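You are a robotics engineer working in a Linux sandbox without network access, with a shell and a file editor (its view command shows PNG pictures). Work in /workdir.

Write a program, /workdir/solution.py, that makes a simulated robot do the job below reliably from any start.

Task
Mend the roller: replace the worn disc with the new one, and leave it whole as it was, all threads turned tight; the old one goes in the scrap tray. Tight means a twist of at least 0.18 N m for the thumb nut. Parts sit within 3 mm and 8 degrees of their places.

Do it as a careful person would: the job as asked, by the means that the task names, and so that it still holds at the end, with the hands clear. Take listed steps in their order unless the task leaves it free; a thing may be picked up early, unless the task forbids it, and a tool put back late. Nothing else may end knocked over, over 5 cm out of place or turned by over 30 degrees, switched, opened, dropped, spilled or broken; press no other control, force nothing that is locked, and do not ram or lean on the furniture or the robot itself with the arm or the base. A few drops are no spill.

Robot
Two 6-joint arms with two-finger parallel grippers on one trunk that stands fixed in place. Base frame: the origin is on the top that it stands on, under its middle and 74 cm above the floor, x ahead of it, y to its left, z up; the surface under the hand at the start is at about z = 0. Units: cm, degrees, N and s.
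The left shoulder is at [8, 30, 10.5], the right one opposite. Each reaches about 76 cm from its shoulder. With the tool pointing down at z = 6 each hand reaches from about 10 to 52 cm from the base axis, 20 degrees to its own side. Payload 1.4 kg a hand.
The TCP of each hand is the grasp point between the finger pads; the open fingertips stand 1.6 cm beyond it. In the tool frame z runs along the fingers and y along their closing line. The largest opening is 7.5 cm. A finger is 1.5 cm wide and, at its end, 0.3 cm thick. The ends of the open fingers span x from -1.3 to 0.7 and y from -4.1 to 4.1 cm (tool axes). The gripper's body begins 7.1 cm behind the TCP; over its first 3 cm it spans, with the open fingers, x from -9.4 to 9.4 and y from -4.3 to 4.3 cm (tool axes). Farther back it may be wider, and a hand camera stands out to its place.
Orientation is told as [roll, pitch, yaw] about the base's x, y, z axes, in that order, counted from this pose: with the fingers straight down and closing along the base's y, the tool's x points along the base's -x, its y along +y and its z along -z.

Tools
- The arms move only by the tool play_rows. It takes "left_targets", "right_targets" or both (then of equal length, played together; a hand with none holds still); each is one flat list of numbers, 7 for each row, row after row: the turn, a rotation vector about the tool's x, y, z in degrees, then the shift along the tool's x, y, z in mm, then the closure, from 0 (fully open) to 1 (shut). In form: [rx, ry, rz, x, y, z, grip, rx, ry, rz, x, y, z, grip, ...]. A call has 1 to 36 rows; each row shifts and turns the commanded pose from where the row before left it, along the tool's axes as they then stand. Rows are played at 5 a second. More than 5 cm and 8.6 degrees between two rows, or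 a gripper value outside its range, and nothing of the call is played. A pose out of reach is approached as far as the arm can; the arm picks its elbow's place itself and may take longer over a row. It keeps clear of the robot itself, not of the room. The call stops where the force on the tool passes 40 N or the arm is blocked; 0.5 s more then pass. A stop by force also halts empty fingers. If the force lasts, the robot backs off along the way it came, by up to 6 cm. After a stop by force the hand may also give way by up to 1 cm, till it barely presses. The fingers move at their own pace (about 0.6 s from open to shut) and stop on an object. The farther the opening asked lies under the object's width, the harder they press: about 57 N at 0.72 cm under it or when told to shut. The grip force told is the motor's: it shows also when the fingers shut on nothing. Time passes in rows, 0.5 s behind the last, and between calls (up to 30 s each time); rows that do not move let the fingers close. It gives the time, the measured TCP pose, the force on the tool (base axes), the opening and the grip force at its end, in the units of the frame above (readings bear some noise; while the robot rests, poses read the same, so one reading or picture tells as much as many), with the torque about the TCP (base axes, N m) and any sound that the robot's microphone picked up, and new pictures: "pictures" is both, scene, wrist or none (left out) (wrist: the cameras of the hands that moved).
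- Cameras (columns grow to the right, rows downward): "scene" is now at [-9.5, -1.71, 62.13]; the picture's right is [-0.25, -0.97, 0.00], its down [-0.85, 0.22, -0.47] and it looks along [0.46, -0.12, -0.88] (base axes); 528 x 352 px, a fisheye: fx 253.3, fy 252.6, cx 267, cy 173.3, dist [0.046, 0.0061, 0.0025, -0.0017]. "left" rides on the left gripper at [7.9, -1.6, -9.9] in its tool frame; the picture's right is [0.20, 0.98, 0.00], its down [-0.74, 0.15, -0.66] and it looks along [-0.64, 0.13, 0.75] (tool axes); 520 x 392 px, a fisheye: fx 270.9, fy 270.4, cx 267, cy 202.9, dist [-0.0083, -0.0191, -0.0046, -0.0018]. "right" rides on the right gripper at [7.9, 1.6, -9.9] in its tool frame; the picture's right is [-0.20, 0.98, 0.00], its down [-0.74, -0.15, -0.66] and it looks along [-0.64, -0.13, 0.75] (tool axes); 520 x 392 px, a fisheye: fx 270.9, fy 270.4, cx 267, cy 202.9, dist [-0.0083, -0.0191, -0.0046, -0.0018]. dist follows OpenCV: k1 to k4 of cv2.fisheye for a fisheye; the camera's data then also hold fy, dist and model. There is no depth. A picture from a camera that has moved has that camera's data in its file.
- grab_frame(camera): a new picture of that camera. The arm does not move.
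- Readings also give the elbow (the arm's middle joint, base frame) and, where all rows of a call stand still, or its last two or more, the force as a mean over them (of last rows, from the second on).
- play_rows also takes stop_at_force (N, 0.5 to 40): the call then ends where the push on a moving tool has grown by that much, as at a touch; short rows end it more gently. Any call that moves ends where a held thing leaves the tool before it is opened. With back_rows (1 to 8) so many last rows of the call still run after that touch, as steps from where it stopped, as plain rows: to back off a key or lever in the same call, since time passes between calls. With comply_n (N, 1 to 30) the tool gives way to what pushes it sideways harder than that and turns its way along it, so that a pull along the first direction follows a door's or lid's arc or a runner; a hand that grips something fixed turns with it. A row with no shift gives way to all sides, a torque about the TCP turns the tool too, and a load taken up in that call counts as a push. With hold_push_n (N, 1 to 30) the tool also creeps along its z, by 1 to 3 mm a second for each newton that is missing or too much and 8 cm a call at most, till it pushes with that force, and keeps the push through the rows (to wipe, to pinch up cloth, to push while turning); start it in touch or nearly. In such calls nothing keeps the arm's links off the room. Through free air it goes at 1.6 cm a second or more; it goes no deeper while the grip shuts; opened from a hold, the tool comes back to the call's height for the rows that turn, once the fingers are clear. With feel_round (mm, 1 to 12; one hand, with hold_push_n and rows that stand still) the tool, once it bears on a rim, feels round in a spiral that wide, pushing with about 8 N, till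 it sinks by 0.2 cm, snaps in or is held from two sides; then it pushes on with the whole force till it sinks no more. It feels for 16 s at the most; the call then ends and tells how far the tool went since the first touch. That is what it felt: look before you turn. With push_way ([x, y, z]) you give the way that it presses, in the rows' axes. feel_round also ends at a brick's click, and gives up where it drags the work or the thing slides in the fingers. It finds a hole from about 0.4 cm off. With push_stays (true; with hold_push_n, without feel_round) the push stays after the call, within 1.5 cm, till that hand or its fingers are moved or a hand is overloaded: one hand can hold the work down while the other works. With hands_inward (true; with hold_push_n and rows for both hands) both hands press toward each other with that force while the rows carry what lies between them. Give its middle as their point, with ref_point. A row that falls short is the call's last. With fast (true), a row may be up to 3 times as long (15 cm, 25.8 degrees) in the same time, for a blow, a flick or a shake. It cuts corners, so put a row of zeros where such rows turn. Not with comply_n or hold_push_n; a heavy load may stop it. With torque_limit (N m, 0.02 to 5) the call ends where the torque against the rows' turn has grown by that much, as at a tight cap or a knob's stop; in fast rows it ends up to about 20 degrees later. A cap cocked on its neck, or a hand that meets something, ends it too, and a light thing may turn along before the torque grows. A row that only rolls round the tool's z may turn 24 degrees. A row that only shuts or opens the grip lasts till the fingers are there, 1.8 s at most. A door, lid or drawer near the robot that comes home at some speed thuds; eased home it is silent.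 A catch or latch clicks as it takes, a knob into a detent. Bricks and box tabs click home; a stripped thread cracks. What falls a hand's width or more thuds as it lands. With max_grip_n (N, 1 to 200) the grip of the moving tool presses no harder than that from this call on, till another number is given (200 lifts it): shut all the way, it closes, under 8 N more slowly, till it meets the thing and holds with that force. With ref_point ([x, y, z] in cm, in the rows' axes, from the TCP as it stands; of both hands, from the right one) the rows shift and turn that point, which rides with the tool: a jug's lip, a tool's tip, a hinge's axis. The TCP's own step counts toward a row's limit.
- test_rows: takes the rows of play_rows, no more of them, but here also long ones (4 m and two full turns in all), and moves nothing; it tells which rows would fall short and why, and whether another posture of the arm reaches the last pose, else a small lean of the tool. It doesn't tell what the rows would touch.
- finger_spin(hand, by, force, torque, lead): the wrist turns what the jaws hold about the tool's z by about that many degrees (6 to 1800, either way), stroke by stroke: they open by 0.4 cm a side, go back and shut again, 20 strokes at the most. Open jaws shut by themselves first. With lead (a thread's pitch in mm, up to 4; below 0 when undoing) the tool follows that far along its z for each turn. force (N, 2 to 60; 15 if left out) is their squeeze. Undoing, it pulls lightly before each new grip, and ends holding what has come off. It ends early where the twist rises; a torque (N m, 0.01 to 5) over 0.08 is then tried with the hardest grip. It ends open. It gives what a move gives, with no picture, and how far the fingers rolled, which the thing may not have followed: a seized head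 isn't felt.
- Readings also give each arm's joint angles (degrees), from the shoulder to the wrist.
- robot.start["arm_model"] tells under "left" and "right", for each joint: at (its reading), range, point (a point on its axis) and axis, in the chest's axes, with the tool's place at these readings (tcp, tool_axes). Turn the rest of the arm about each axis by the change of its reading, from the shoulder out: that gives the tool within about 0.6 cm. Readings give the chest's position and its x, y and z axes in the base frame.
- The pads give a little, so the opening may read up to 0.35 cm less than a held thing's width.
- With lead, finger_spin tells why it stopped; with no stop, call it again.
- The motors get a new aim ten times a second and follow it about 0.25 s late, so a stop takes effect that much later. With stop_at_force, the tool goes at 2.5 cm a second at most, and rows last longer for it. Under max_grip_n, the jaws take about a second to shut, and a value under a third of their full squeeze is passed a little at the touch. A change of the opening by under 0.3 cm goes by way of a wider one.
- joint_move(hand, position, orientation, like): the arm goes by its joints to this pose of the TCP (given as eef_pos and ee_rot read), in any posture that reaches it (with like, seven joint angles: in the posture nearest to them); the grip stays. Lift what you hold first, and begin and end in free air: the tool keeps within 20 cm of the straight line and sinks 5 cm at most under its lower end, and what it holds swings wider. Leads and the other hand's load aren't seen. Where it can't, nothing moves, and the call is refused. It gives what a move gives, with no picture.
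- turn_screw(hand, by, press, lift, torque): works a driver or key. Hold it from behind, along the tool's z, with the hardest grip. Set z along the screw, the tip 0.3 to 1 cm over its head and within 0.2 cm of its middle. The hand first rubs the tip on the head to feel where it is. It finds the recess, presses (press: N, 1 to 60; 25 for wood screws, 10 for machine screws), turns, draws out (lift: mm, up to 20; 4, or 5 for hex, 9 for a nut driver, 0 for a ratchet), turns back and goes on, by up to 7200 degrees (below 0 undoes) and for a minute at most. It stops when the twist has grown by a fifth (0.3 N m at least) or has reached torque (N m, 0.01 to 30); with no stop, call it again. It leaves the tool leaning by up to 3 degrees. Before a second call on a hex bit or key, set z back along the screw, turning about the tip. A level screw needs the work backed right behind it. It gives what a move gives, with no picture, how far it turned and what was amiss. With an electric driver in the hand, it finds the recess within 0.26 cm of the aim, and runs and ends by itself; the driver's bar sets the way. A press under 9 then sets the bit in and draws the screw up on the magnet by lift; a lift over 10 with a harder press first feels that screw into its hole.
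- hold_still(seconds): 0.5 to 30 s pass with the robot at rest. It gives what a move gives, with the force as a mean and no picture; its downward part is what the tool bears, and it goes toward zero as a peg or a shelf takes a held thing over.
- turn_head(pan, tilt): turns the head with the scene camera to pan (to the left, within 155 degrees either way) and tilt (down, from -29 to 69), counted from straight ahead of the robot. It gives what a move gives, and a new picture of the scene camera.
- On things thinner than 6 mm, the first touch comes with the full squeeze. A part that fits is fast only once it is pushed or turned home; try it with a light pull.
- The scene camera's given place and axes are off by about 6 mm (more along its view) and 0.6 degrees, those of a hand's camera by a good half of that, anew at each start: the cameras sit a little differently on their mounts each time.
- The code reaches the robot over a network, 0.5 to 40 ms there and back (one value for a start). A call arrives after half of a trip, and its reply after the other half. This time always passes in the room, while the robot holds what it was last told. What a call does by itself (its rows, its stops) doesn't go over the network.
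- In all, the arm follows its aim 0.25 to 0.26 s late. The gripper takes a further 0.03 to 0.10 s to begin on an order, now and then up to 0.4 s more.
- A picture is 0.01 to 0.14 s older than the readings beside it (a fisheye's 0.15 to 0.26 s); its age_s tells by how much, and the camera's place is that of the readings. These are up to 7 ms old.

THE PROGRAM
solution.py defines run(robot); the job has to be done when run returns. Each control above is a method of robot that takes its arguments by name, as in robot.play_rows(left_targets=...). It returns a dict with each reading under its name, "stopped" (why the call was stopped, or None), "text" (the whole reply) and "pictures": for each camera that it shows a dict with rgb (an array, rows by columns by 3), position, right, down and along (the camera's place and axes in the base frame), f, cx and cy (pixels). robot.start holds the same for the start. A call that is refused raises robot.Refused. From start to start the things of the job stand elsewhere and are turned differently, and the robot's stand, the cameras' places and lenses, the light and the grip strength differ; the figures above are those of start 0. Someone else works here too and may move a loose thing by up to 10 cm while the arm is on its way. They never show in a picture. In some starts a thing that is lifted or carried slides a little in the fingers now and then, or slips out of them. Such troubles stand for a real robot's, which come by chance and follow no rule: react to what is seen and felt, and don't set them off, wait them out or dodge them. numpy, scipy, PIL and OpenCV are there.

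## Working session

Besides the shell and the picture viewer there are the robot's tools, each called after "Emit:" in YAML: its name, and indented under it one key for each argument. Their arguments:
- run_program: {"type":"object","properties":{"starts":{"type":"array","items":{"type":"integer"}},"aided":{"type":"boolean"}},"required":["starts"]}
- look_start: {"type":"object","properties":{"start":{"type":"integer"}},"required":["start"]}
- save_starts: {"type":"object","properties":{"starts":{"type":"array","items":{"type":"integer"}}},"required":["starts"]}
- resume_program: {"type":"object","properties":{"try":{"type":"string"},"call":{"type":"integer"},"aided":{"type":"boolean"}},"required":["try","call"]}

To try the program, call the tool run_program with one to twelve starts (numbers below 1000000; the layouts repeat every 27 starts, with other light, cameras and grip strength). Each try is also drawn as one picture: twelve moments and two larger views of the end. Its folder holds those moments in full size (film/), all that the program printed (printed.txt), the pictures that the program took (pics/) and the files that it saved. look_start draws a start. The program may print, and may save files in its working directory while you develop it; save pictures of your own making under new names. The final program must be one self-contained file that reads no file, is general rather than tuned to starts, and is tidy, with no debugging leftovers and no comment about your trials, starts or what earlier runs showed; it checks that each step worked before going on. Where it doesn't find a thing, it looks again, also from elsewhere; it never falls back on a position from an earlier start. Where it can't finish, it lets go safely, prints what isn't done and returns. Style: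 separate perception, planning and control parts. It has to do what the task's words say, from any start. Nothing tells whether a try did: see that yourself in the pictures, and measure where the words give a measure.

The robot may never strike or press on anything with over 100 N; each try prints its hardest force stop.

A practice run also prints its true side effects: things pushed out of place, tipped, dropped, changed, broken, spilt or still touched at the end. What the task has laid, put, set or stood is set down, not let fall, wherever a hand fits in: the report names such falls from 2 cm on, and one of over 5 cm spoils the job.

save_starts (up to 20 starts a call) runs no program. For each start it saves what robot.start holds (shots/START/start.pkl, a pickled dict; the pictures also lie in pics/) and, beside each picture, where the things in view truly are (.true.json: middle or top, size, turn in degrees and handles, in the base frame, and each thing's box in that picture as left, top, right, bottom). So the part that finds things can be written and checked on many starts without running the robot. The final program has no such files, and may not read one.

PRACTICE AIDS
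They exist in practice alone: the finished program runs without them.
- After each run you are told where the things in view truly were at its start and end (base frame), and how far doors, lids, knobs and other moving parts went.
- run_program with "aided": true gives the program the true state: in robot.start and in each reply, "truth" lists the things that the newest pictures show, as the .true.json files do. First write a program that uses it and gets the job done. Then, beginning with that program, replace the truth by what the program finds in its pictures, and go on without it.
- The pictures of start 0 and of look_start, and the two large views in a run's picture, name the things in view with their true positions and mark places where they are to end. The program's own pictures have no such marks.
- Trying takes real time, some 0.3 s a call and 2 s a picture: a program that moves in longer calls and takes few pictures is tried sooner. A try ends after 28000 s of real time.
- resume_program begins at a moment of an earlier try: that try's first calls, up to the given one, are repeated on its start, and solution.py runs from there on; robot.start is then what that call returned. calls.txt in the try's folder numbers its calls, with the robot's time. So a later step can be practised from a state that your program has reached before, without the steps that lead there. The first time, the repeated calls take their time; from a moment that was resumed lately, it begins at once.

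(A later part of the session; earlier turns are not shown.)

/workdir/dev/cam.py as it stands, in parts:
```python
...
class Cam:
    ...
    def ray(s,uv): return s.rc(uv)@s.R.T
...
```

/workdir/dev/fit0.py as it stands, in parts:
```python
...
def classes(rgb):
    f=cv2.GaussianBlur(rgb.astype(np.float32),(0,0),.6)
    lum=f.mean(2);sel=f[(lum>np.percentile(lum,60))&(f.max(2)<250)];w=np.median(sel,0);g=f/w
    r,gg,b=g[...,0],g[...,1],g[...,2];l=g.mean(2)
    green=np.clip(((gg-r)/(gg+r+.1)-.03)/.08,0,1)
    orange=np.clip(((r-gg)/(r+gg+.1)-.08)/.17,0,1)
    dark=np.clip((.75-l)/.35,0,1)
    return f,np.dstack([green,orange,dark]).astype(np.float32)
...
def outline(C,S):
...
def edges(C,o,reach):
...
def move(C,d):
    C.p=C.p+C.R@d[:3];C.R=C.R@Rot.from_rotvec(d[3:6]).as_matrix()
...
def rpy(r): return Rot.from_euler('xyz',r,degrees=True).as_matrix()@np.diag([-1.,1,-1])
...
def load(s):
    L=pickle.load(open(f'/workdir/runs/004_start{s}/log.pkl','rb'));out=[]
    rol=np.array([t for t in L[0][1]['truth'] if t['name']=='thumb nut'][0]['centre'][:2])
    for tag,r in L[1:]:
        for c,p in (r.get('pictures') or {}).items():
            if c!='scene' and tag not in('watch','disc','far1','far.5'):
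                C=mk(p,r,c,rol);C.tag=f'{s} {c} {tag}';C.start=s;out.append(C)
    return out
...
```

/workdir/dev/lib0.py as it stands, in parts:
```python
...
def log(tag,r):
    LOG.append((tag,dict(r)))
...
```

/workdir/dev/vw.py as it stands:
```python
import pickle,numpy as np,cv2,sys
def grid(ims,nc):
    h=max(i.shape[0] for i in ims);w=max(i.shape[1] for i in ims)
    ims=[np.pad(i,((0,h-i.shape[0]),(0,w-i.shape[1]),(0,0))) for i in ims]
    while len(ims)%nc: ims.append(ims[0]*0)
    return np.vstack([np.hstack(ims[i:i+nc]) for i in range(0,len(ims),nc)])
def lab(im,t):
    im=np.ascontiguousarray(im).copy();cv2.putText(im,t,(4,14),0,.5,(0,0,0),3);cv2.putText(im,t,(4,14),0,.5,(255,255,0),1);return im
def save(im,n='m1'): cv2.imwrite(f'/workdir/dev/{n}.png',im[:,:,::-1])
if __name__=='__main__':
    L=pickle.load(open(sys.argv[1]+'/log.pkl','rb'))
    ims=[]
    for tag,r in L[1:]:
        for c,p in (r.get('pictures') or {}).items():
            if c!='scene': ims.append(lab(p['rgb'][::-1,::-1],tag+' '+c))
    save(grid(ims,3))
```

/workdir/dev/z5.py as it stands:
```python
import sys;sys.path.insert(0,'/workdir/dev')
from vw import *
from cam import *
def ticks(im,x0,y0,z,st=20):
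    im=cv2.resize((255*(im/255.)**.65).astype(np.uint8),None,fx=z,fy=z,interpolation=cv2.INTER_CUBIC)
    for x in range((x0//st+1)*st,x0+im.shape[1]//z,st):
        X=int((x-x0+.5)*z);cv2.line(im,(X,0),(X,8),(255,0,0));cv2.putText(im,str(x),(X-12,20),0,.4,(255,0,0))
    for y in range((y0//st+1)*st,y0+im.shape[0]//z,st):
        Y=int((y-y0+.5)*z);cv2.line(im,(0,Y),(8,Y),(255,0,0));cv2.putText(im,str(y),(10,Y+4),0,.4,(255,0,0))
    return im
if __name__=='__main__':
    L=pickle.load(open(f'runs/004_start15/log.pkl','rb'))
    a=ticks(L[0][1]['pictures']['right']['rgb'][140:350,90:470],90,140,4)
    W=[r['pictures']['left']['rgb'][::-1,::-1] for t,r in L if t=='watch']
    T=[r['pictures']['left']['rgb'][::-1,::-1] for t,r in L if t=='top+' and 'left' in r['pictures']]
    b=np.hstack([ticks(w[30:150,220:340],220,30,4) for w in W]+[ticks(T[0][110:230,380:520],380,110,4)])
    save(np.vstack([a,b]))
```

View /workdir/dev/m1.png

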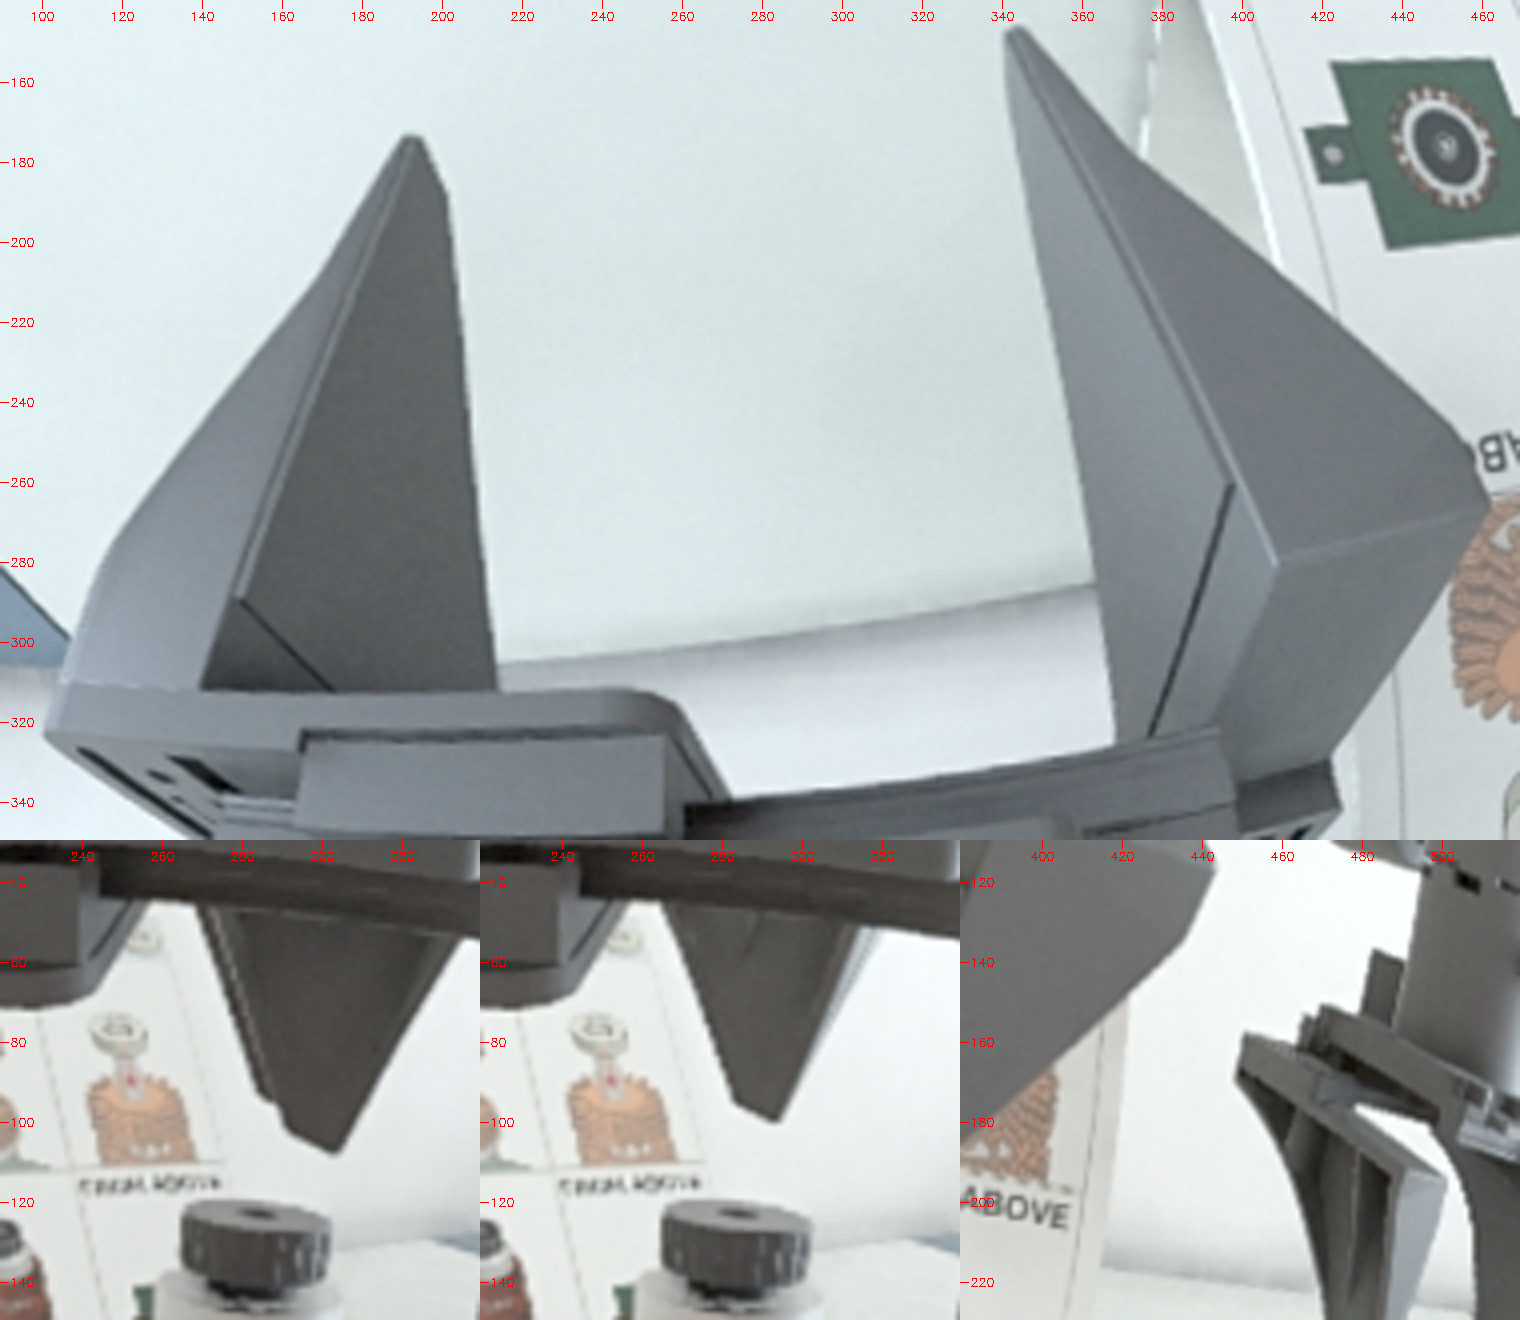

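```bash
cd /workdir; cat > dev/fing.py <<'E'
from fit0 import *
def toolcam(p,r,side):
    C=Cam(p);C.R=Rot.from_matrix(C.R).as_matrix();C.smooth,C.cls=classes(C.rgb)
    Rt=rpy(r[side+'_ee_rot']);pt=np.array(r[side+'_eef_pos']);C.p=Rt.T@(C.p-pt);C.R=Rt.T@C.R;C.width=r[side+'_width']
    C.mask=np.zeros(C.rgb.shape[:2],np.uint8);C.mask[290:]=1;C.p0,C.R0=C.p.copy(),C.R.copy();return C
if __name__=='__main__':
    L=pickle.load(open(f'/workdir/runs/004_start15/log.pkl','rb'))
    C=toolcam(L[0][1]['pictures']['right'],L[0][1],'right');print(C.p,C.R)
    for t,r in L[-12:]:
        if 'right' in (r.get('pictures') or {}): print(toolcam(r['pictures']['right'],r,'right').p)
    C.p=C.p+[-.75,-.22,-.31];C.R=Rot.from_rotvec([-.38,.18,.03],degrees=True).as_matrix()@C.R
    def ony(u,y): d=C.ray(u);return C.p+d*(y-C.p[1])/d[1]
    for u in[(194.5,174),(201,188),(213,310),(149.5,288.5)]:print(u,ony(u,-3.75))
    for u in[(341,147.5),(342,163),(368,322),(397,260),(409,281),(394,322)]:print(u,ony(u,3.75))
    a,b=ony((341,147.5),3.75),ony((409,281),3.75);n=np.cross(b-a,[0,1,0])
    for u in[(345,146),(371,177),(452,246),(462,265),(190,173.5),(169,210),(118,275)]:
        d=C.ray(u);print(u,C.p+d*((a-C.p)@n)/(d@n))
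    for s in range(8):
        st=pickle.load(open(f'/workdir/shots/{s}/start.pkl','rb'));print(s,[(toolcam(st['pictures'][c],st,c).p,st['pictures'][c]['f'],st['pictures'][c]['rgb'].shape) for c in('left','right')],st['pictures']['scene']['f'])
E
cd dev; python3 fing.py
```

```text
[ 7.895  1.638 -9.958] [[-0.202 -0.738 -0.644]
 [ 0.979 -0.152 -0.133]
 [-0.    -0.658  0.753]]
[ 7.869  1.641 -9.973]
[ 7.899  1.636 -9.976]
[ 7.888  1.649 -9.965]
[ 7.898  1.625 -9.945]
(194.5, 174) [ 0.293 -3.75   0.998]
(201, 188) [-0.68  -3.75   1.041]
(213, 310) [-4.522 -3.75  -4.148]
(149.5, 288.5) [ 0.811 -3.75  -6.112]
(341, 147.5) [0.29  3.75  1.051]
(342, 163) [-0.605  3.75   1.015]
(368, 322) [-5.155  3.75  -5.49 ]
(397, 260) [ 1.102  3.75  -6.339]
(409, 281) [ 1.396  3.75  -7.216]
(394, 322) [-0.867  3.75  -7.353]
(345, 146) [0.275 3.981 1.163]
(371, 177) [ 0.718  4.245 -2.148]
(452, 246) [ 1.293  5.452 -6.443]
(462, 265) [ 1.391  5.402 -7.18 ]
(190, 173.5) [ 0.274 -4.059  1.173]
(169, 210) [ 0.717 -4.112 -2.138]
(118, 275) [ 1.206 -4.985 -5.794]
0 [(array([  8.037,  -1.595, -10.   ]), 270.9, (392, 520, 3)), (array([ 7.912,  1.632, -9.985]), 270.9, (392, 520, 3))] 253.3
1 [(array([  7.975,  -1.595, -10.009]), 270.9, (392, 520, 3)), (array([ 7.919,  1.614, -9.943]), 270.9, (392, 520, 3))] 253.3
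2 [(array([ 7.96 , -1.576, -9.965]), 270.9, (392, 520, 3)), (array([ 7.915,  1.632, -9.941]), 270.9, (392, 520, 3))] 253.3
3 [(array([ 7.985, -1.715, -9.991]), 270.9, (392, 520, 3)), (array([ 7.907,  1.628, -9.966]), 270.9, (392, 520, 3))] 253.3
4 [(array([ 7.89 , -1.712, -9.982]), 270.9, (392, 520, 3)), (array([ 7.884,  1.645, -9.958]), 270.9, (392, 520, 3))] 253.3
5 [(array([ 7.933, -1.515, -9.999]), 270.9, (392, 520, 3)), (array([ 7.916,  1.639, -9.968]), 270.9, (392, 520, 3))] 253.3
6 [(array([ 7.831, -1.735, -9.972]), 270.9, (392, 520, 3)), (array([ 7.876,  1.645, -9.975]), 270.9, (392, 520, 3))] 253.3
7 [(array([  7.825,  -1.712, -10.02 ]), 270.9, (392, 520, 3)), (array([ 7.877,  1.623, -9.957]), 270.9, (392, 520, 3))] 253.3
```

```bash
cd /workdir; cat > dev/fing2.py <<'E'
from fing import *
F0=dict(xa=.29,xb=-.65,za=1.1,zb=1.1,t0=.27,x1=.72,t1=.45,x2=1.29,t2=1.5,xf=-5.5,t3=1.6,x3=1.39,xm=1.,tm=1.)
def fingers(F,w):
    def far(z): return F['xb']+(F['xf']-F['xb'])*(z-F['zb'])/(-6.3-F['zb'])
    def sec(x,t,z): return [[x,0,z],[x,t,z],[far(z),0,z],[far(z),.25,z]]
    tip=[[F['xa'],0,F['za']],[F['xa'],F['t0'],F['za']],[F['xb'],0,F['zb']],[F['xb'],F['t0'],F['zb']]]
    s=[tip,sec(F['x1'],F['t1'],-2.1),sec(F['x2'],F['t2'],-6.3),sec(F['x3'],F['t3'],-7.2)]
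    return [(DARK,(np.array(P)+[0,w/2,0])*[1,k,1]) for k in(-1,1) for P in(s[0]+s[1],s[1]+s[2]+s[3])]
def ffit(C,S,reaches):
    P=np.vstack([p for _,p in S]);W0=np.diag([1,1,1,1e4,1e4,1e4,100.])
    for reach in reaches:
        o,_=outline(C,S);off,w=edges(C,o,reach)
        X=(P[o['A']]*(1-o['T'])+P[o['B']]*o['T']-C.p)@C.R;g=jac(C,X,o['n'])
        J=np.c_[-g,-np.cross(X,g),np.ones(len(g))]
        e0=np.r_[C.R.T@(C.p0-C.p),Rot.from_matrix(C.R.T@C.R0).as_rotvec(),0];d=np.zeros(7)
        for sc in(reach,reach/2,reach/4,reach/4,reach/4):
            r=off-J@d;ww=w/(1+(r/sc)**2)**2/max(1,sc)**2
            H=J.T@(J*ww[:,None])+W0;d=np.linalg.solve(H,J.T@(ww*off)+W0@e0)
        move(C,d)
    C.o,C.res,C.w,C.H,C.J,C.g,C.bias=o,off-J@d,ww,H,J,g,d[6];C.good=((w>0)&(np.abs(C.res)<.8)).mean()
if __name__=='__main__':
    V=[]
    for s in(11,15,17,21):
        for t,r in pickle.load(open(f'/workdir/runs/004_start{s}/log.pkl','rb')):
            for c,p in (r.get('pictures') or {}).items():
                if c!='scene' and t in('start','far.5','low'): C=toolcam(p,r,c);C.tag=f'{s} {c} {t}';V.append(C)
    for s in range(10):
        r=pickle.load(open(f'/workdir/shots/{s}/start.pkl','rb'))
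        for c in('left','right'): C=toolcam(r['pictures'][c],r,c);C.tag=f'{s} {c}';V.append(C)
    F=dict(F0);keys=[k for k in F if k not in('xm','tm')]
    for C in V: ffit(C,fingers(F,C.width),(30,30,20,12,8,5))
    for it in range(12):
        H=np.eye(len(keys))*10;b=0
        for C in V:
            S=fingers(F,C.width);P=np.vstack([p for _,p in S]);ffit(C,S,(8,5) if it<4 else (4,2,2))
            dP=np.array([(np.vstack([p for _,p in fingers(dict(F,**{k:F[k]+1e-3}),C.width)])-P)/1e-3 for k in keys])
            o=C.o;dX=(dP[:,o['A']]*(1-o['T'])+dP[:,o['B']]*o['T'])@C.R;K=(dX*C.g).sum(2).T;w=C.w[:,None];B=K.T@(w*C.J)
            H+=K.T@(w*K)-B@np.linalg.inv(C.H)@B.T;b=b+K.T@(C.w*C.res)
        for k,x in zip(keys,np.linalg.solve(H,b)):F[k]+=x
    print({k:round(float(v),3) for k,v in F.items()})
    for C in V[:24]: print(C.tag.ljust(16),(C.p-C.p0).round(2),Rot.from_matrix(C.R@C.R0.T).as_rotvec(degrees=True).round(2),C.p0.round(2),'%.2f %.2f'%(C.good,C.bias))
    print(np.mean([C.p-C.p0 for C in V[24:]],0),np.std([C.p-C.p0 for C in V[24:]],0),np.round([C.good for C in V[24:]],2))
E
cd dev; python3 fing2.py
```

```text
{'xa': 0.724, 'xb': -0.556, 'za': 0.781, 'zb': 0.816, 't0': 0.248, 'x1': 0.883, 't1': 0.639, 'x2': 0.987, 't2': 2.281, 'xf': -5.622, 't3': 2.058, 'x3': 1.35, 'xm': 1.0, 'tm': 1.0}
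11 right start   [ 0.41  0.38 -0.83] [-0.53  0.54 -0.11] [ 7.87  1.6  -9.96] 0.71 0.00
11 left start    [ 0.17 -0.26 -0.17] [-0.21  0.02  0.15] [  7.83  -1.52 -10.01] 0.92 -0.00
11 left far.5    [-0.12 -0.22 -0.07] [0.02 0.59 0.06] [  7.93  -1.51 -10.02] 0.75 -0.05
11 left low      [ 0.08 -0.26 -0.17] [-0.18  0.15  0.1 ] [  7.93  -1.53 -10.01] 0.89 -0.02
11 right far.5   [ 0.09  0.25 -0.38] [-0.22  0.48 -0.34] [ 7.87  1.62 -9.93] 0.56 -0.02
11 right low     [ 0.41  0.34 -0.83] [-0.53  0.44 -0.18] [ 7.88  1.63 -9.96] 0.84 0.02
15 right start   [-0.26 -0.15 -0.56] [-0.32 -0.29  0.28] [ 7.9   1.64 -9.96] 0.88 0.01
15 left start    [ 0.02  0.08 -0.41] [-0.03  0.11 -0.04] [  7.81  -1.68 -10.02] 0.86 0.01
15 left far.5    [-0.14  0.11 -0.38] [0.16 0.66 0.23] [ 7.78 -1.59 -9.94] 0.72 -0.01
15 left low      [ 0.04  0.01 -0.46] [ 0.02  0.14 -0.07] [ 7.79 -1.61 -9.96] 0.87 0.02
15 right far.5   [-0.54 -0.24 -0.25] [-0.19  0.06  0.02] [ 7.89  1.64 -9.93] 0.62 -0.01
15 right low     [-0.28 -0.13 -0.56] [-0.33 -0.35  0.32] [ 7.91  1.63 -9.96] 0.73 0.01
17 right start   [-0.29 -0.02  0.07] [-0.38 -0.32 -0.02] [ 7.9   1.65 -9.97] 0.94 0.02
17 left start    [ 0.01 -0.12 -0.67] [ 0.17 -0.36 -0.37] [  7.85  -1.52 -10.  ] 0.87 0.00
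17 left far.5    [-0.27 -0.05 -0.47] [ 0.22  0.14 -0.33] [  7.92  -1.51 -10.02] 0.68 -0.03
17 left low      [-0.07 -0.1  -0.67] [ 0.2  -0.38 -0.32] [  7.94  -1.51 -10.  ] 0.85 -0.00
17 right far.5   [-0.46 -0.09  0.23] [-0.39  0.08  0.01] [ 7.86  1.68 -9.96] 0.67 -0.02
17 right low     [-0.28 -0.03  0.06] [-0.42 -0.33 -0.03] [ 7.89  1.65 -9.96] 0.70 0.01
21 right start   [ 0.04  0.5  -0.36] [-0.33 -0.48  0.19] [ 7.91  1.63 -9.98] 0.81 0.02
21 left start    [ 0.15  0.01 -0.4 ] [-0.08  0.04 -0.33] [ 7.92 -1.54 -9.97] 0.86 0.00
21 left far.5    [-0.07  0.22 -0.26] [ 0.1   0.35 -0.03] [  7.98  -1.62 -10.04] 0.61 -0.00
21 left low      [ 0.06  0.15 -0.31] [-0.07 -0.07 -0.26] [  8.01  -1.65 -10.05] 0.90 0.02
21 right far.5   [-0.13  0.33 -0.22] [-0.66  0.06 -0.23] [ 7.86  1.66 -9.97] 0.55 -0.01
21 right low     [ 0.03  0.44 -0.33] [-0.45 -0.29 -0.05] [ 7.9   1.64 -9.99] 0.71 0.04
[ 0.095  0.011 -0.639] [0.274 0.16  0.302] [0.9  0.92 0.78 0.91 0.87 0.86 0.82 0.7  0.87 0.74 0.79 0.8  0.87 0.95 0.91 0.72 0.85 0.81 0.84 0.8 ]
```

```bash
cd /workdir; cat > dev/fing3.py <<'E'
from fing2 import *
from z5 import ticks
ims=[]
L=pickle.load(open(f'/workdir/runs/004_start15/log.pkl','rb'))
for t,r in L:
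    for c,p in (r.get('pictures') or {}).items():
        if c=='right' and t in('far0','far.5','far1'):
            C=toolcam(p,r,c);print(t,C.width)
            C.p=C.p+[-.75,-.22,-.31];C.R=Rot.from_rotvec([-.38,.18,.03],degrees=True).as_matrix()@C.R
            im=ticks(C.rgb[135:215,150:400],150,135,5,10);o,_=outline(C,fingers(F0,C.width))
            for u in o['u']: cv2.circle(im,tuple(np.round(((u-[150,135]+.5)*5-.5)*8).astype(int)),6,(0,255,255),-1,16,3)
            ims.append(im)
save(grid(ims,1))
E
cd dev; python3 fing3.py
```

```text
far0 7.5
far.5 3.8
far1 0.0
```

View /workdir/dev/m1.png

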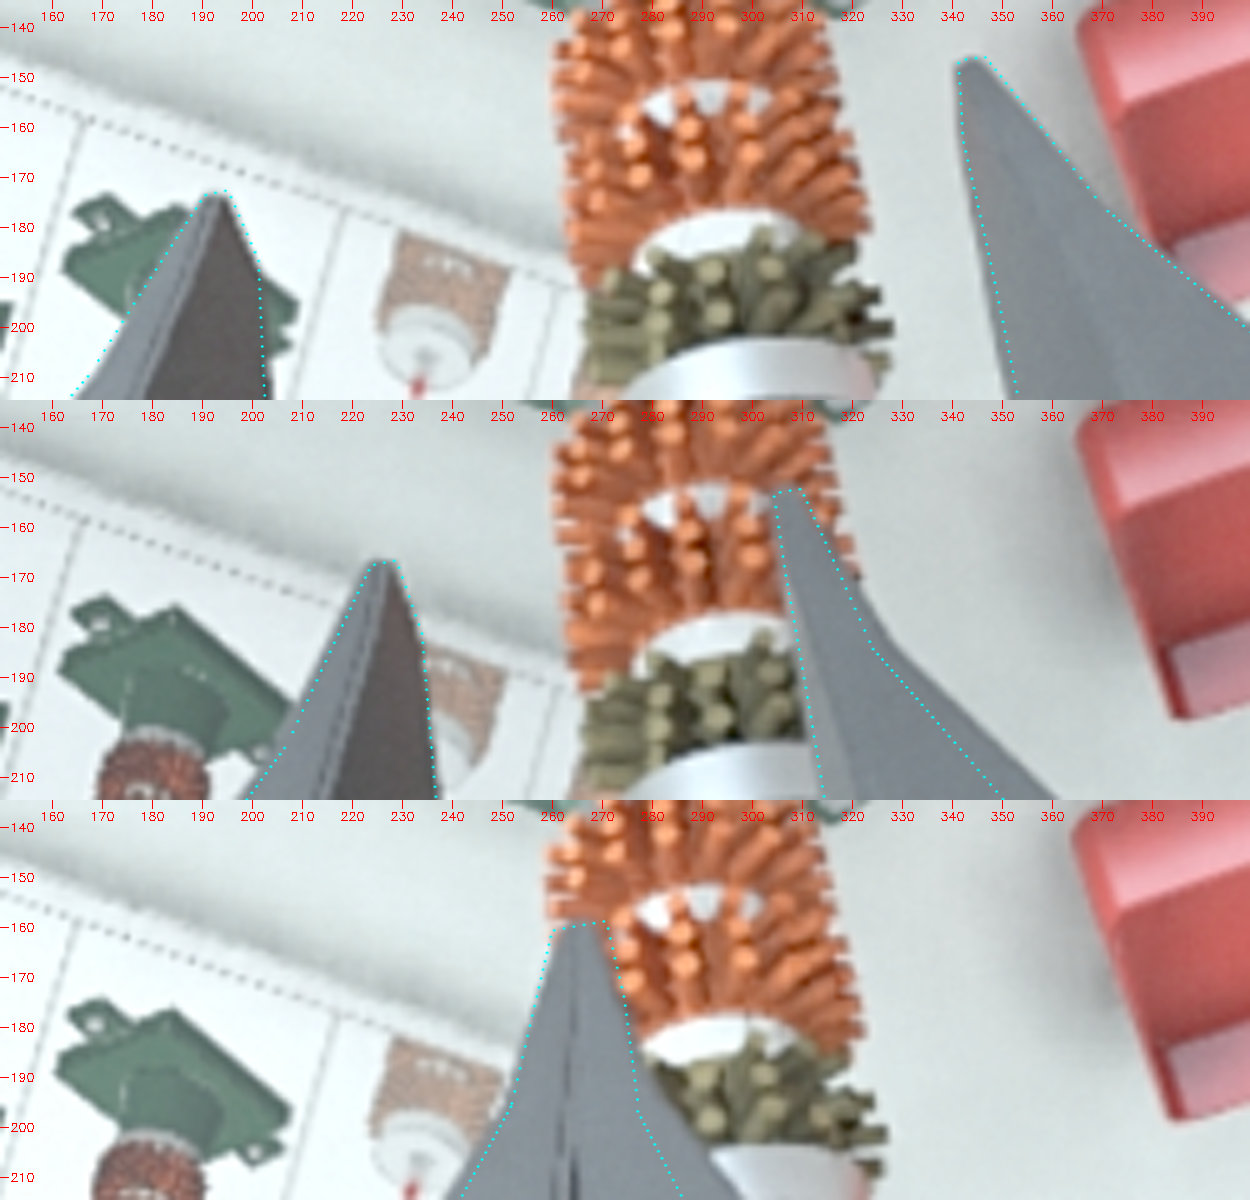

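```bash
cd /workdir/dev; python3 - <<'E'
s=open('fing2.py').read()
a=s.index('F0=');b=s.index('def ffit')
s=s[:a]+'''F0=dict(xa=.29,xb=-.65,za=1.1,zb=1.1,t0=.22,x1=.3,t1=.55,z1=-1.8,x2=.3,t2=1.9,z2=-5.6,f1=-2.9,f2=-5.5)
def fingers(F,w):
    tip=[[F['xa'],0,F['za']],[F['xa'],F['t0'],F['za']],[F['xb'],0,F['zb']],[F['xb'],F['t0'],F['zb']]]
    mid=[[.7,0,-2],[F['x1'],F['t1'],F['z1']],[F['f1'],0,-2]]
    root=[[1.3,0,-6.5],[F['x2'],F['t2'],F['z2']],[F['f2'],0,-6.],[1.4,0,-7.3],[.3,F['t2'],-7.3]]
    return [(DARK,(np.array(P)+[0,w/2,0])*[1,k,1]) for k in(-1,1) for P in(tip+mid,mid+root)]
'''+s[b:]
s=s.replace("t in('start','far.5','low')","t in('start','far.5','far1')")
open('fing2.py','w').write(s)
E
sed -i 's/C.mask\[290:\]=1/C.mask[285:]=1;C.mask[240:,330:]=C.mask[255:,:190]=1;C.mask[240:285,330:385]=C.width<7;C.mask[240:285]|=C.width<1/' fing.py; python3 fing2.py
```

```text
{'xa': 0.762, 'xb': -0.424, 'za': 0.52, 'zb': 0.555, 't0': 0.233, 'x1': 0.932, 't1': 0.626, 'z1': -2.397, 'x2': 1.038, 't2': 2.114, 'z2': -6.233, 'f1': -2.403, 'f2': -4.717}
11 right start   [ 0.42  0.42 -1.08] [-0.53  0.47  0.11] [ 7.87  1.6  -9.96] 0.76 -0.01
11 left start    [ 0.19 -0.24 -0.43] [-0.11 -0.    0.13] [  7.83  -1.52 -10.01] 0.96 0.01
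11 left far.5    [-0.1  -0.19 -0.29] [0.14 0.43 0.05] [  7.93  -1.51 -10.02] 0.80 -0.03
11 left far1     [ 0.11 -0.26 -0.45] [-0.17  0.1   0.05] [  7.94  -1.49 -10.01] 0.42 -0.00
11 right far.5   [ 0.09  0.24 -0.6 ] [-0.15  0.52 -0.39] [ 7.87  1.62 -9.93] 0.54 -0.02
11 right far1    [-1.34 -0.38  0.85] [-0.46 -0.21  0.07] [ 7.87  1.62 -9.97] 0.47 0.01
15 right start   [-0.25 -0.14 -0.83] [-0.32 -0.28  0.39] [ 7.9   1.64 -9.96] 0.98 0.02
15 left start    [ 0.06  0.09 -0.67] [ 0.04 -0.03 -0.09] [  7.81  -1.68 -10.02] 0.92 0.01
15 left far.5    [-0.11  0.11 -0.64] [0.23 0.51 0.17] [ 7.78 -1.59 -9.94] 0.69 -0.02
15 left far1     [-0.79  0.01 -0.62] [-0.09 -0.    0.02] [ 7.78 -1.58 -9.95] 0.12 -0.00
15 right far.5   [-0.53 -0.23 -0.51] [-0.15  0.09  0.05] [ 7.89  1.64 -9.93] 0.67 0.00
15 right far1    [-0.35 -0.2  -0.79] [ 0.08 -0.01  0.01] [ 7.87  1.65 -9.94] 0.53 -0.00
17 right start   [-0.28 -0.02 -0.19] [-0.43 -0.32  0.05] [ 7.9   1.65 -9.97] 0.98 0.02
17 left start    [ 0.03 -0.1  -0.92] [ 0.24 -0.4  -0.37] [  7.85  -1.52 -10.  ] 0.96 0.02
17 left far.5    [-0.3  -0.04 -0.69] [ 0.22  0.2  -0.34] [  7.92  -1.51 -10.02] 0.68 -0.02
17 left far1     [-0.34 -0.01 -0.58] [-0.13  0.04  0.03] [  7.92  -1.51 -10.01] 0.27 -0.00
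17 right far.5   [-0.46 -0.11 -0.03] [-0.44  0.12 -0.04] [ 7.86  1.68 -9.96] 0.72 -0.02
17 right far1    [-0.25 -0.02 -0.28] [-0.04 -0.02  0.02] [ 7.87  1.67 -9.97] 0.56 -0.00
21 right start   [ 0.05  0.49 -0.63] [-0.39 -0.44  0.19] [ 7.91  1.63 -9.98] 0.85 0.02
21 left start    [ 0.18  0.05 -0.67] [ 0.05 -0.01 -0.23] [ 7.92 -1.54 -9.97] 0.97 0.01
21 left far.5    [-0.1   0.16 -0.45] [-0.01  0.31 -0.45] [  7.98  -1.62 -10.04] 0.59 -0.01
21 left far1     [ 0.08  0.18 -0.59] [-0.32  0.13  0.03] [  7.97  -1.64 -10.05] 0.48 -0.00
21 right far.5   [-0.13  0.35 -0.51] [-0.66  0.13 -0.13] [ 7.86  1.66 -9.97] 0.47 -0.01
21 right far1    [ 0.16  0.46 -0.88] [-0.33  0.11 -0.03] [ 7.86  1.66 -9.97] 0.79 -0.01
[ 0.116  0.025 -0.902] [0.277 0.169 0.303] [0.95 0.97 0.85 0.97 0.96 0.98 0.95 0.8  0.95 0.8  0.89 0.87 0.91 0.98 0.98 0.75 0.91 0.89 0.91 0.88]
```

```bash
cd /workdir/dev; python3 - <<'E'
s=open('fing2.py').read()
s=s.replace("f2=-5.5)","f2=-5.5,toe=.02,c=0.)").replace("(np.array(P)+[0,w/2,0])*[1,k,1]","(np.array(P)@[[1,0,0],[0,1,0],[0,-F['toe'],1]]+[0,w/2+F['c'],0])*[1,k,1]").replace("t in('start','far.5','far1')","t in('start','far.5')").replace("V[:24]","V[:16]").replace("V[24:]","V[16:]").replace("range(12)","range(25)")
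open('fing2.py','w').write(s)
E
python3 fing2.py
```

```text
{'xa': 1.038, 'xb': -0.054, 'za': -0.006, 'zb': -0.022, 't0': 0.269, 'x1': 1.013, 't1': 0.622, 'z1': -2.486, 'x2': 1.003, 't2': 2.157, 'z2': -6.567, 'f1': -1.993, 'f2': -5.187, 'toe': 0.044, 'c': -0.19}
11 right start   [ 0.42  0.39 -1.02] [-0.03  0.38 -0.19] [ 7.87  1.6  -9.96] 0.76 -0.02
11 left start    [ 0.17 -0.19 -0.42] [-0.47  0.04  0.46] [  7.83  -1.52 -10.01] 0.97 -0.01
11 left far.5    [-0.29 -0.13  0.09] [-0.3   0.27  0.32] [  7.93  -1.51 -10.02] 0.82 -0.03
11 right far.5   [-0.01  0.19 -0.45] [-0.17  0.39 -0.42] [ 7.87  1.62 -9.93] 0.60 -0.02
15 right start   [-0.28 -0.2  -0.83] [-0.09 -0.13  0.05] [ 7.9   1.64 -9.96] 1.00 0.01
15 left start    [ 0.02  0.15 -0.66] [-0.24  0.15  0.27] [  7.81  -1.68 -10.02] 0.95 0.01
15 left far.5    [-0.29  0.12 -0.26] [-0.16  0.36  0.13] [ 7.78 -1.59 -9.94] 0.79 -0.02
15 right far.5   [-0.63 -0.26 -0.35] [-0.13  0.04  0.05] [ 7.89  1.64 -9.93] 0.70 -0.02
17 right start   [-0.29 -0.09 -0.21] [-0.14 -0.22 -0.32] [ 7.9   1.65 -9.97] 1.00 0.02
17 left start    [ 0.   -0.07 -0.9 ] [-0.12 -0.3  -0.16] [  7.85  -1.52 -10.  ] 0.98 0.01
17 left far.5    [-0.44 -0.02 -0.37] [-0.09 -0.   -0.34] [  7.92  -1.51 -10.02] 0.72 -0.03
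17 right far.5   [-0.58 -0.17  0.22] [-0.21 -0.   -0.24] [ 7.86  1.68 -9.96] 0.75 -0.01
21 right start   [ 0.05  0.41 -0.61] [-0.01 -0.41 -0.24] [ 7.91  1.63 -9.98] 0.89 0.02
21 left start    [ 0.16  0.06 -0.64] [-0.3   0.   -0.08] [ 7.92 -1.54 -9.97] 0.99 0.00
21 left far.5    [-0.28  0.23 -0.09] [-0.26  0.15 -0.21] [  7.98  -1.62 -10.04] 0.65 -0.01
21 right far.5   [-0.33  0.29 -0.08] [-0.11 -0.04 -0.22] [ 7.86  1.66 -9.97] 0.52 -0.01
[ 0.094  0.01  -0.879] [0.276 0.178 0.292] [0.99 0.99 0.89 0.99 0.99 1.   0.98 0.81 0.99 0.81 0.92 0.89 0.92 1.   0.99 0.76 0.96 0.89 0.92 0.9 ]
```

```bash
cd /workdir/dev; cat > fing4.py <<'E'
from fing2 import *
KM={(11,'left'):[-0.17,-0.24,0.47,-0.57,0.4,0.06],(11,'right'):[-0.03,0.37,-0.43,-0.17,1.,-0.08],(15,'left'):[-0.32,0.02,0.29,-0.39,0.55,-0.03],(15,'right'):[-0.75,-0.22,-0.31,-0.38,0.18,0.03],(17,'left'):[-0.27,0.02,0.06,-0.29,-0.04,-0.01],(17,'right'):[-0.47,-0.03,0.88,0.03,0.14,0.01],(21,'left'):[-0.14,0.17,-0.04,0.05,0.46,-0.04]}
G={}
for s in(11,15,17,21):
    for t,r in pickle.load(open(f'/workdir/runs/004_start{s}/log.pkl','rb')):
        for c,p in (r.get('pictures') or {}).items():
            if c!='scene' and t in('start','far.5','far1'): G.setdefault((s,c),[]).append(toolcam(p,r,c))
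for s in list(range(10))+list(range(22,34)):
    r=pickle.load(open(f'/workdir/shots/{s}/start.pkl','rb'))
    for c in('left','right'): G[s,c]=[toolcam(r['pictures'][c],r,c)]
for c in('left','right'): print(c,np.mean([C.p0 for k,v in G.items() if k[1]==c for C in v],0),Rot.from_matrix([C.R0 for k,v in G.items() if k[1]==c for C in v]).mean().as_matrix().T.round(4).tolist())
F=dict(F0,toe=.01);keys=list(F)
for k,v in G.items(): ffit(v[0],fingers(F,v[0].width),(30,30,20,12,8,5))
for it in range(25):
    H=np.eye(len(keys))*10;b=0;keep=[]
    reach=6 if it<6 else 3 if it<15 else 2
    for k,v in G.items():
        C=v[0];W0=np.diag([1,1,1,3e3,3e3,3e3])*3
        Hc=W0.copy();bc=W0@np.r_[C.R.T@(C.p0-C.p),Rot.from_matrix(C.R.T@C.R0).as_rotvec()];B=0
        for C in v:
            C.p,C.R=v[0].p,v[0].R
            S=fingers(F,C.width);P=np.vstack([p for _,p in S]);o,_=outline(C,S);off,w=edges(C,o,reach)
            C.good=((w>0)&(abs(off)<.8)).mean()
            w=w/(1+(off/(reach/3))**2)**2
            X=(P[o['A']]*(1-o['T'])+P[o['B']]*o['T']-C.p)@C.R;g=jac(C,X,o['n']);J=np.c_[-g,-np.cross(X,g)]
            dP=np.array([(np.vstack([p for _,p in fingers(dict(F,**{k:F[k]+1e-3}),C.width)])-P)/1e-3 for k in keys])
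            dX=(dP[:,o['A']]*(1-o['T'])+dP[:,o['B']]*o['T'])@C.R;K=(dX*g).sum(2).T
            Hc+=J.T@(w[:,None]*J);bc=bc+J.T@(w*off);B=B+K.T@(w[:,None]*J);H+=K.T@(w[:,None]*K);b=b+K.T@(w*off)
        Hi=np.linalg.inv(Hc);H-=B@Hi@B.T;b=b-B@Hi@bc;keep.append((v[0],Hi,B,bc))
    d=np.linalg.solve(H,b)
    for k,x in zip(keys,d):F[k]+=x
    for C,Hi,B,bc in keep: move(C,Hi@(bc-B.T@d))
print({k:round(float(v),3) for k,v in F.items()})
for k,v in list(G.items())[:8]:
    C=v[0];print(k,(C.p-C.p0).round(2),Rot.from_matrix(C.R@C.R0.T).as_rotvec(degrees=True).round(2),KM.get(k),np.round([C.good for C in v],2))
E=np.array([np.r_[v[0].p-v[0].p0,Rot.from_matrix(v[0].R@v[0].R0.T).as_rotvec(degrees=True)] for v in G.values()]);print(E.mean(0),E.std(0))
E
python3 fing4.py
```

```text
left [ 7.917 -1.619 -9.997] [[0.2028, 0.9792, 0.0001], [-0.7383, 0.1529, -0.6569], [-0.6433, 0.1331, 0.754]]
right [ 7.892  1.64  -9.961] [[-0.2031, 0.9792, 0.0002], [-0.7386, -0.1531, -0.6566], [-0.6428, -0.1335, 0.7543]]
{'xa': 0.659, 'xb': -0.515, 'za': 0.482, 'zb': 0.461, 't0': 0.283, 'x1': 0.677, 't1': 0.638, 'z1': -2.172, 'x2': 0.704, 't2': 2.234, 'z2': -6.447, 'f1': -2.81, 'f2': -5.834, 'toe': 0.04, 'c': -0.009}
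(11, 'right') [ 0.41  0.26 -1.01] [-0.57  0.31 -0.82] [-0.03, 0.37, -0.43, -0.17, 1.0, -0.08] [0.75 0.51 0.38]
(11, 'left') [ 0.15 -0.19 -0.38] [-0.27 -0.16  0.68] [-0.17, -0.24, 0.47, -0.57, 0.4, 0.06] [0.98 0.81 0.06]
(15, 'right') [-0.33 -0.2  -0.81] [-0.27 -0.31 -0.11] [-0.75, -0.22, -0.31, -0.38, 0.18, 0.03] [0.99 0.67 0.12]
(15, 'left') [-0.03  0.12 -0.65] [-0.13  0.05  0.31] [-0.32, 0.02, 0.29, -0.39, 0.55, -0.03] [0.95 0.78 0.05]
(17, 'right') [-0.35 -0.03 -0.17] [-0.22 -0.38 -0.33] [-0.47, -0.03, 0.88, 0.03, 0.14, 0.01] [0.99 0.75 0.02]
(17, 'left') [-0.04 -0.11 -0.89] [ 0.02 -0.44 -0.12] [-0.27, 0.02, 0.06, -0.29, -0.04, -0.01] [0.99 0.7  0.09]
(21, 'right') [ 0.05  0.31 -0.57] [-0.49 -0.62 -0.87] None [0.87 0.44 0.43]
(21, 'left') [ 0.14  0.12 -0.6 ] [ 0.01 -0.19  0.29] [-0.14, 0.17, -0.04, 0.05, 0.46, -0.04] [0.98 0.63 0.11]
[-0.031  0.035 -0.855 -0.163 -0.173 -0.091] [0.3   0.213 0.359 0.222 0.208 0.277]
```

```bash
cd /workdir/dev; python3 - <<'E'
import pickle
for s,n in((17,'roller leaflet'),(11,'disc')):
    last=None
    for i,(t,r) in enumerate(pickle.load(open(f'/workdir/runs/004_start{s}/log.pkl','rb'))):
        x=[x for x in r.get('truth') or [] if x['name']==n and (n!='disc' or x['centre'][2]<3)]
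        if x and x[0]['centre']!=last: last=x[0]['centre'];print(s,i,t,r.get('cmd',[0,0])[:2],x[0])
E
python3 - <<'E'
s=open('fing2.py').read()
a=s.index('F0=');b=s.index('def ffit')
s=s[:a]+'''F0=dict(xa=.69,xb=-.48,za=1.33,zb=1.33,t0=.25,t1=.63,z1=-1.3,t2=2.2,z2=-5.6,f1=-2.8,f2=-5.8)
def fingers(F,w):
    tip=[[F['xa'],0,F['za']],[F['xa'],F['t0'],F['za']],[F['xb'],0,F['zb']],[F['xb'],F['t0'],F['zb']]]
    mid=[[.7,.1,-1.2],[.7,F['t1'],F['z1']],[F['f1'],.1,-1.2]]
    root=[[.7,F['t2'],F['z2']],[F['f2'],.25,-5.2],[1.,.3,-6.5],[.7,F['t2'],-6.5]]
    return [(DARK,(np.array(P)+[0,w/2,0])*[1,k,1]) for k in(-1,1) for P in(tip+mid,mid+root)]
'''+s[b:]
open('fing2.py','w').write(s)
s=open('fing4.py').read().replace("t in('start','far.5','far1')","t in('start',)").replace("dict(F0,toe=.01)","dict(F0)")
open('fing4.py','w').write(s)
E
python3 fing4.py | tail -10
```

```text
17 0 start [0, 0] {'name': 'roller leaflet', 'centre': [44.7, 0.3, 13.3], 'size': [42.0, 19.3, 26.5], 'yaw': -87.0, 'tilt': 0, 'foot_top_z': [0.0, 26.5]}
17 1 up ('left', array([30.   , 23.704, 16.   ])) {'name': 'roller leaflet', 'centre': [44.5, 0.1, 13.3], 'size': [42.0, 19.3, 26.5], 'yaw': -87.0, 'tilt': 0, 'foot_top_z': [0.0, 26.5]}
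11 0 start [0, 0] {'name': 'disc', 'centre': [28.6, -14.1, 1.0], 'size': [5.5, 5.6, 2.0], 'yaw': -131.0, 'tilt': 0, 'foot_top_z': [0.0, 2.0]}
11 57 disc ('right', array([ 28.6, -14.1,   6. ])) {'name': 'disc', 'centre': [23.6, -8.3, 1.0], 'size': [5.5, 5.6, 2.0], 'yaw': -120.0, 'tilt': 0, 'foot_top_z': [0.0, 2.0]}
{'xa': 0.705, 'xb': -0.464, 'za': 1.124, 'zb': 1.104, 't0': 0.284, 't1': 0.759, 'z1': -1.522, 't2': 2.535, 'z2': -5.775, 'f1': -2.677, 'f2': -5.718}
(11, 'right') [ 0.46  0.45 -0.5 ] [-0.15  0.5  -0.27] [-0.03, 0.37, -0.43, -0.17, 1.0, -0.08] [0.77]
(11, 'left') [ 0.21 -0.26  0.14] [-0.41  0.08  0.53] [-0.17, -0.24, 0.47, -0.57, 0.4, 0.06] [0.98]
(15, 'right') [-0.26 -0.13 -0.28] [-0.12 -0.12  0.07] [-0.75, -0.22, -0.31, -0.38, 0.18, 0.03] [1.]
(15, 'left') [ 0.05  0.08 -0.11] [-0.21  0.15  0.26] [-0.32, 0.02, 0.29, -0.39, 0.55, -0.03] [0.95]
(17, 'right') [-0.27 -0.03  0.37] [-0.21 -0.22 -0.38] [-0.47, -0.03, 0.88, 0.03, 0.14, 0.01] [0.99]
(17, 'left') [ 0.03 -0.14 -0.36] [-0.07 -0.27 -0.13] [-0.27, 0.02, 0.06, -0.29, -0.04, -0.01] [0.99]
(21, 'right') [ 0.09  0.49 -0.05] [-0.11 -0.44 -0.32] None [0.88]
(21, 'left') [ 0.19 -0.01 -0.08] [-0.28  0.03 -0.1 ] [-0.14, 0.17, -0.04, 0.05, 0.46, -0.04] [0.98]
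[ 0.046  0.039 -0.312 -0.153 -0.06  -0.075] [0.302 0.221 0.361 0.212 0.203 0.224]
```

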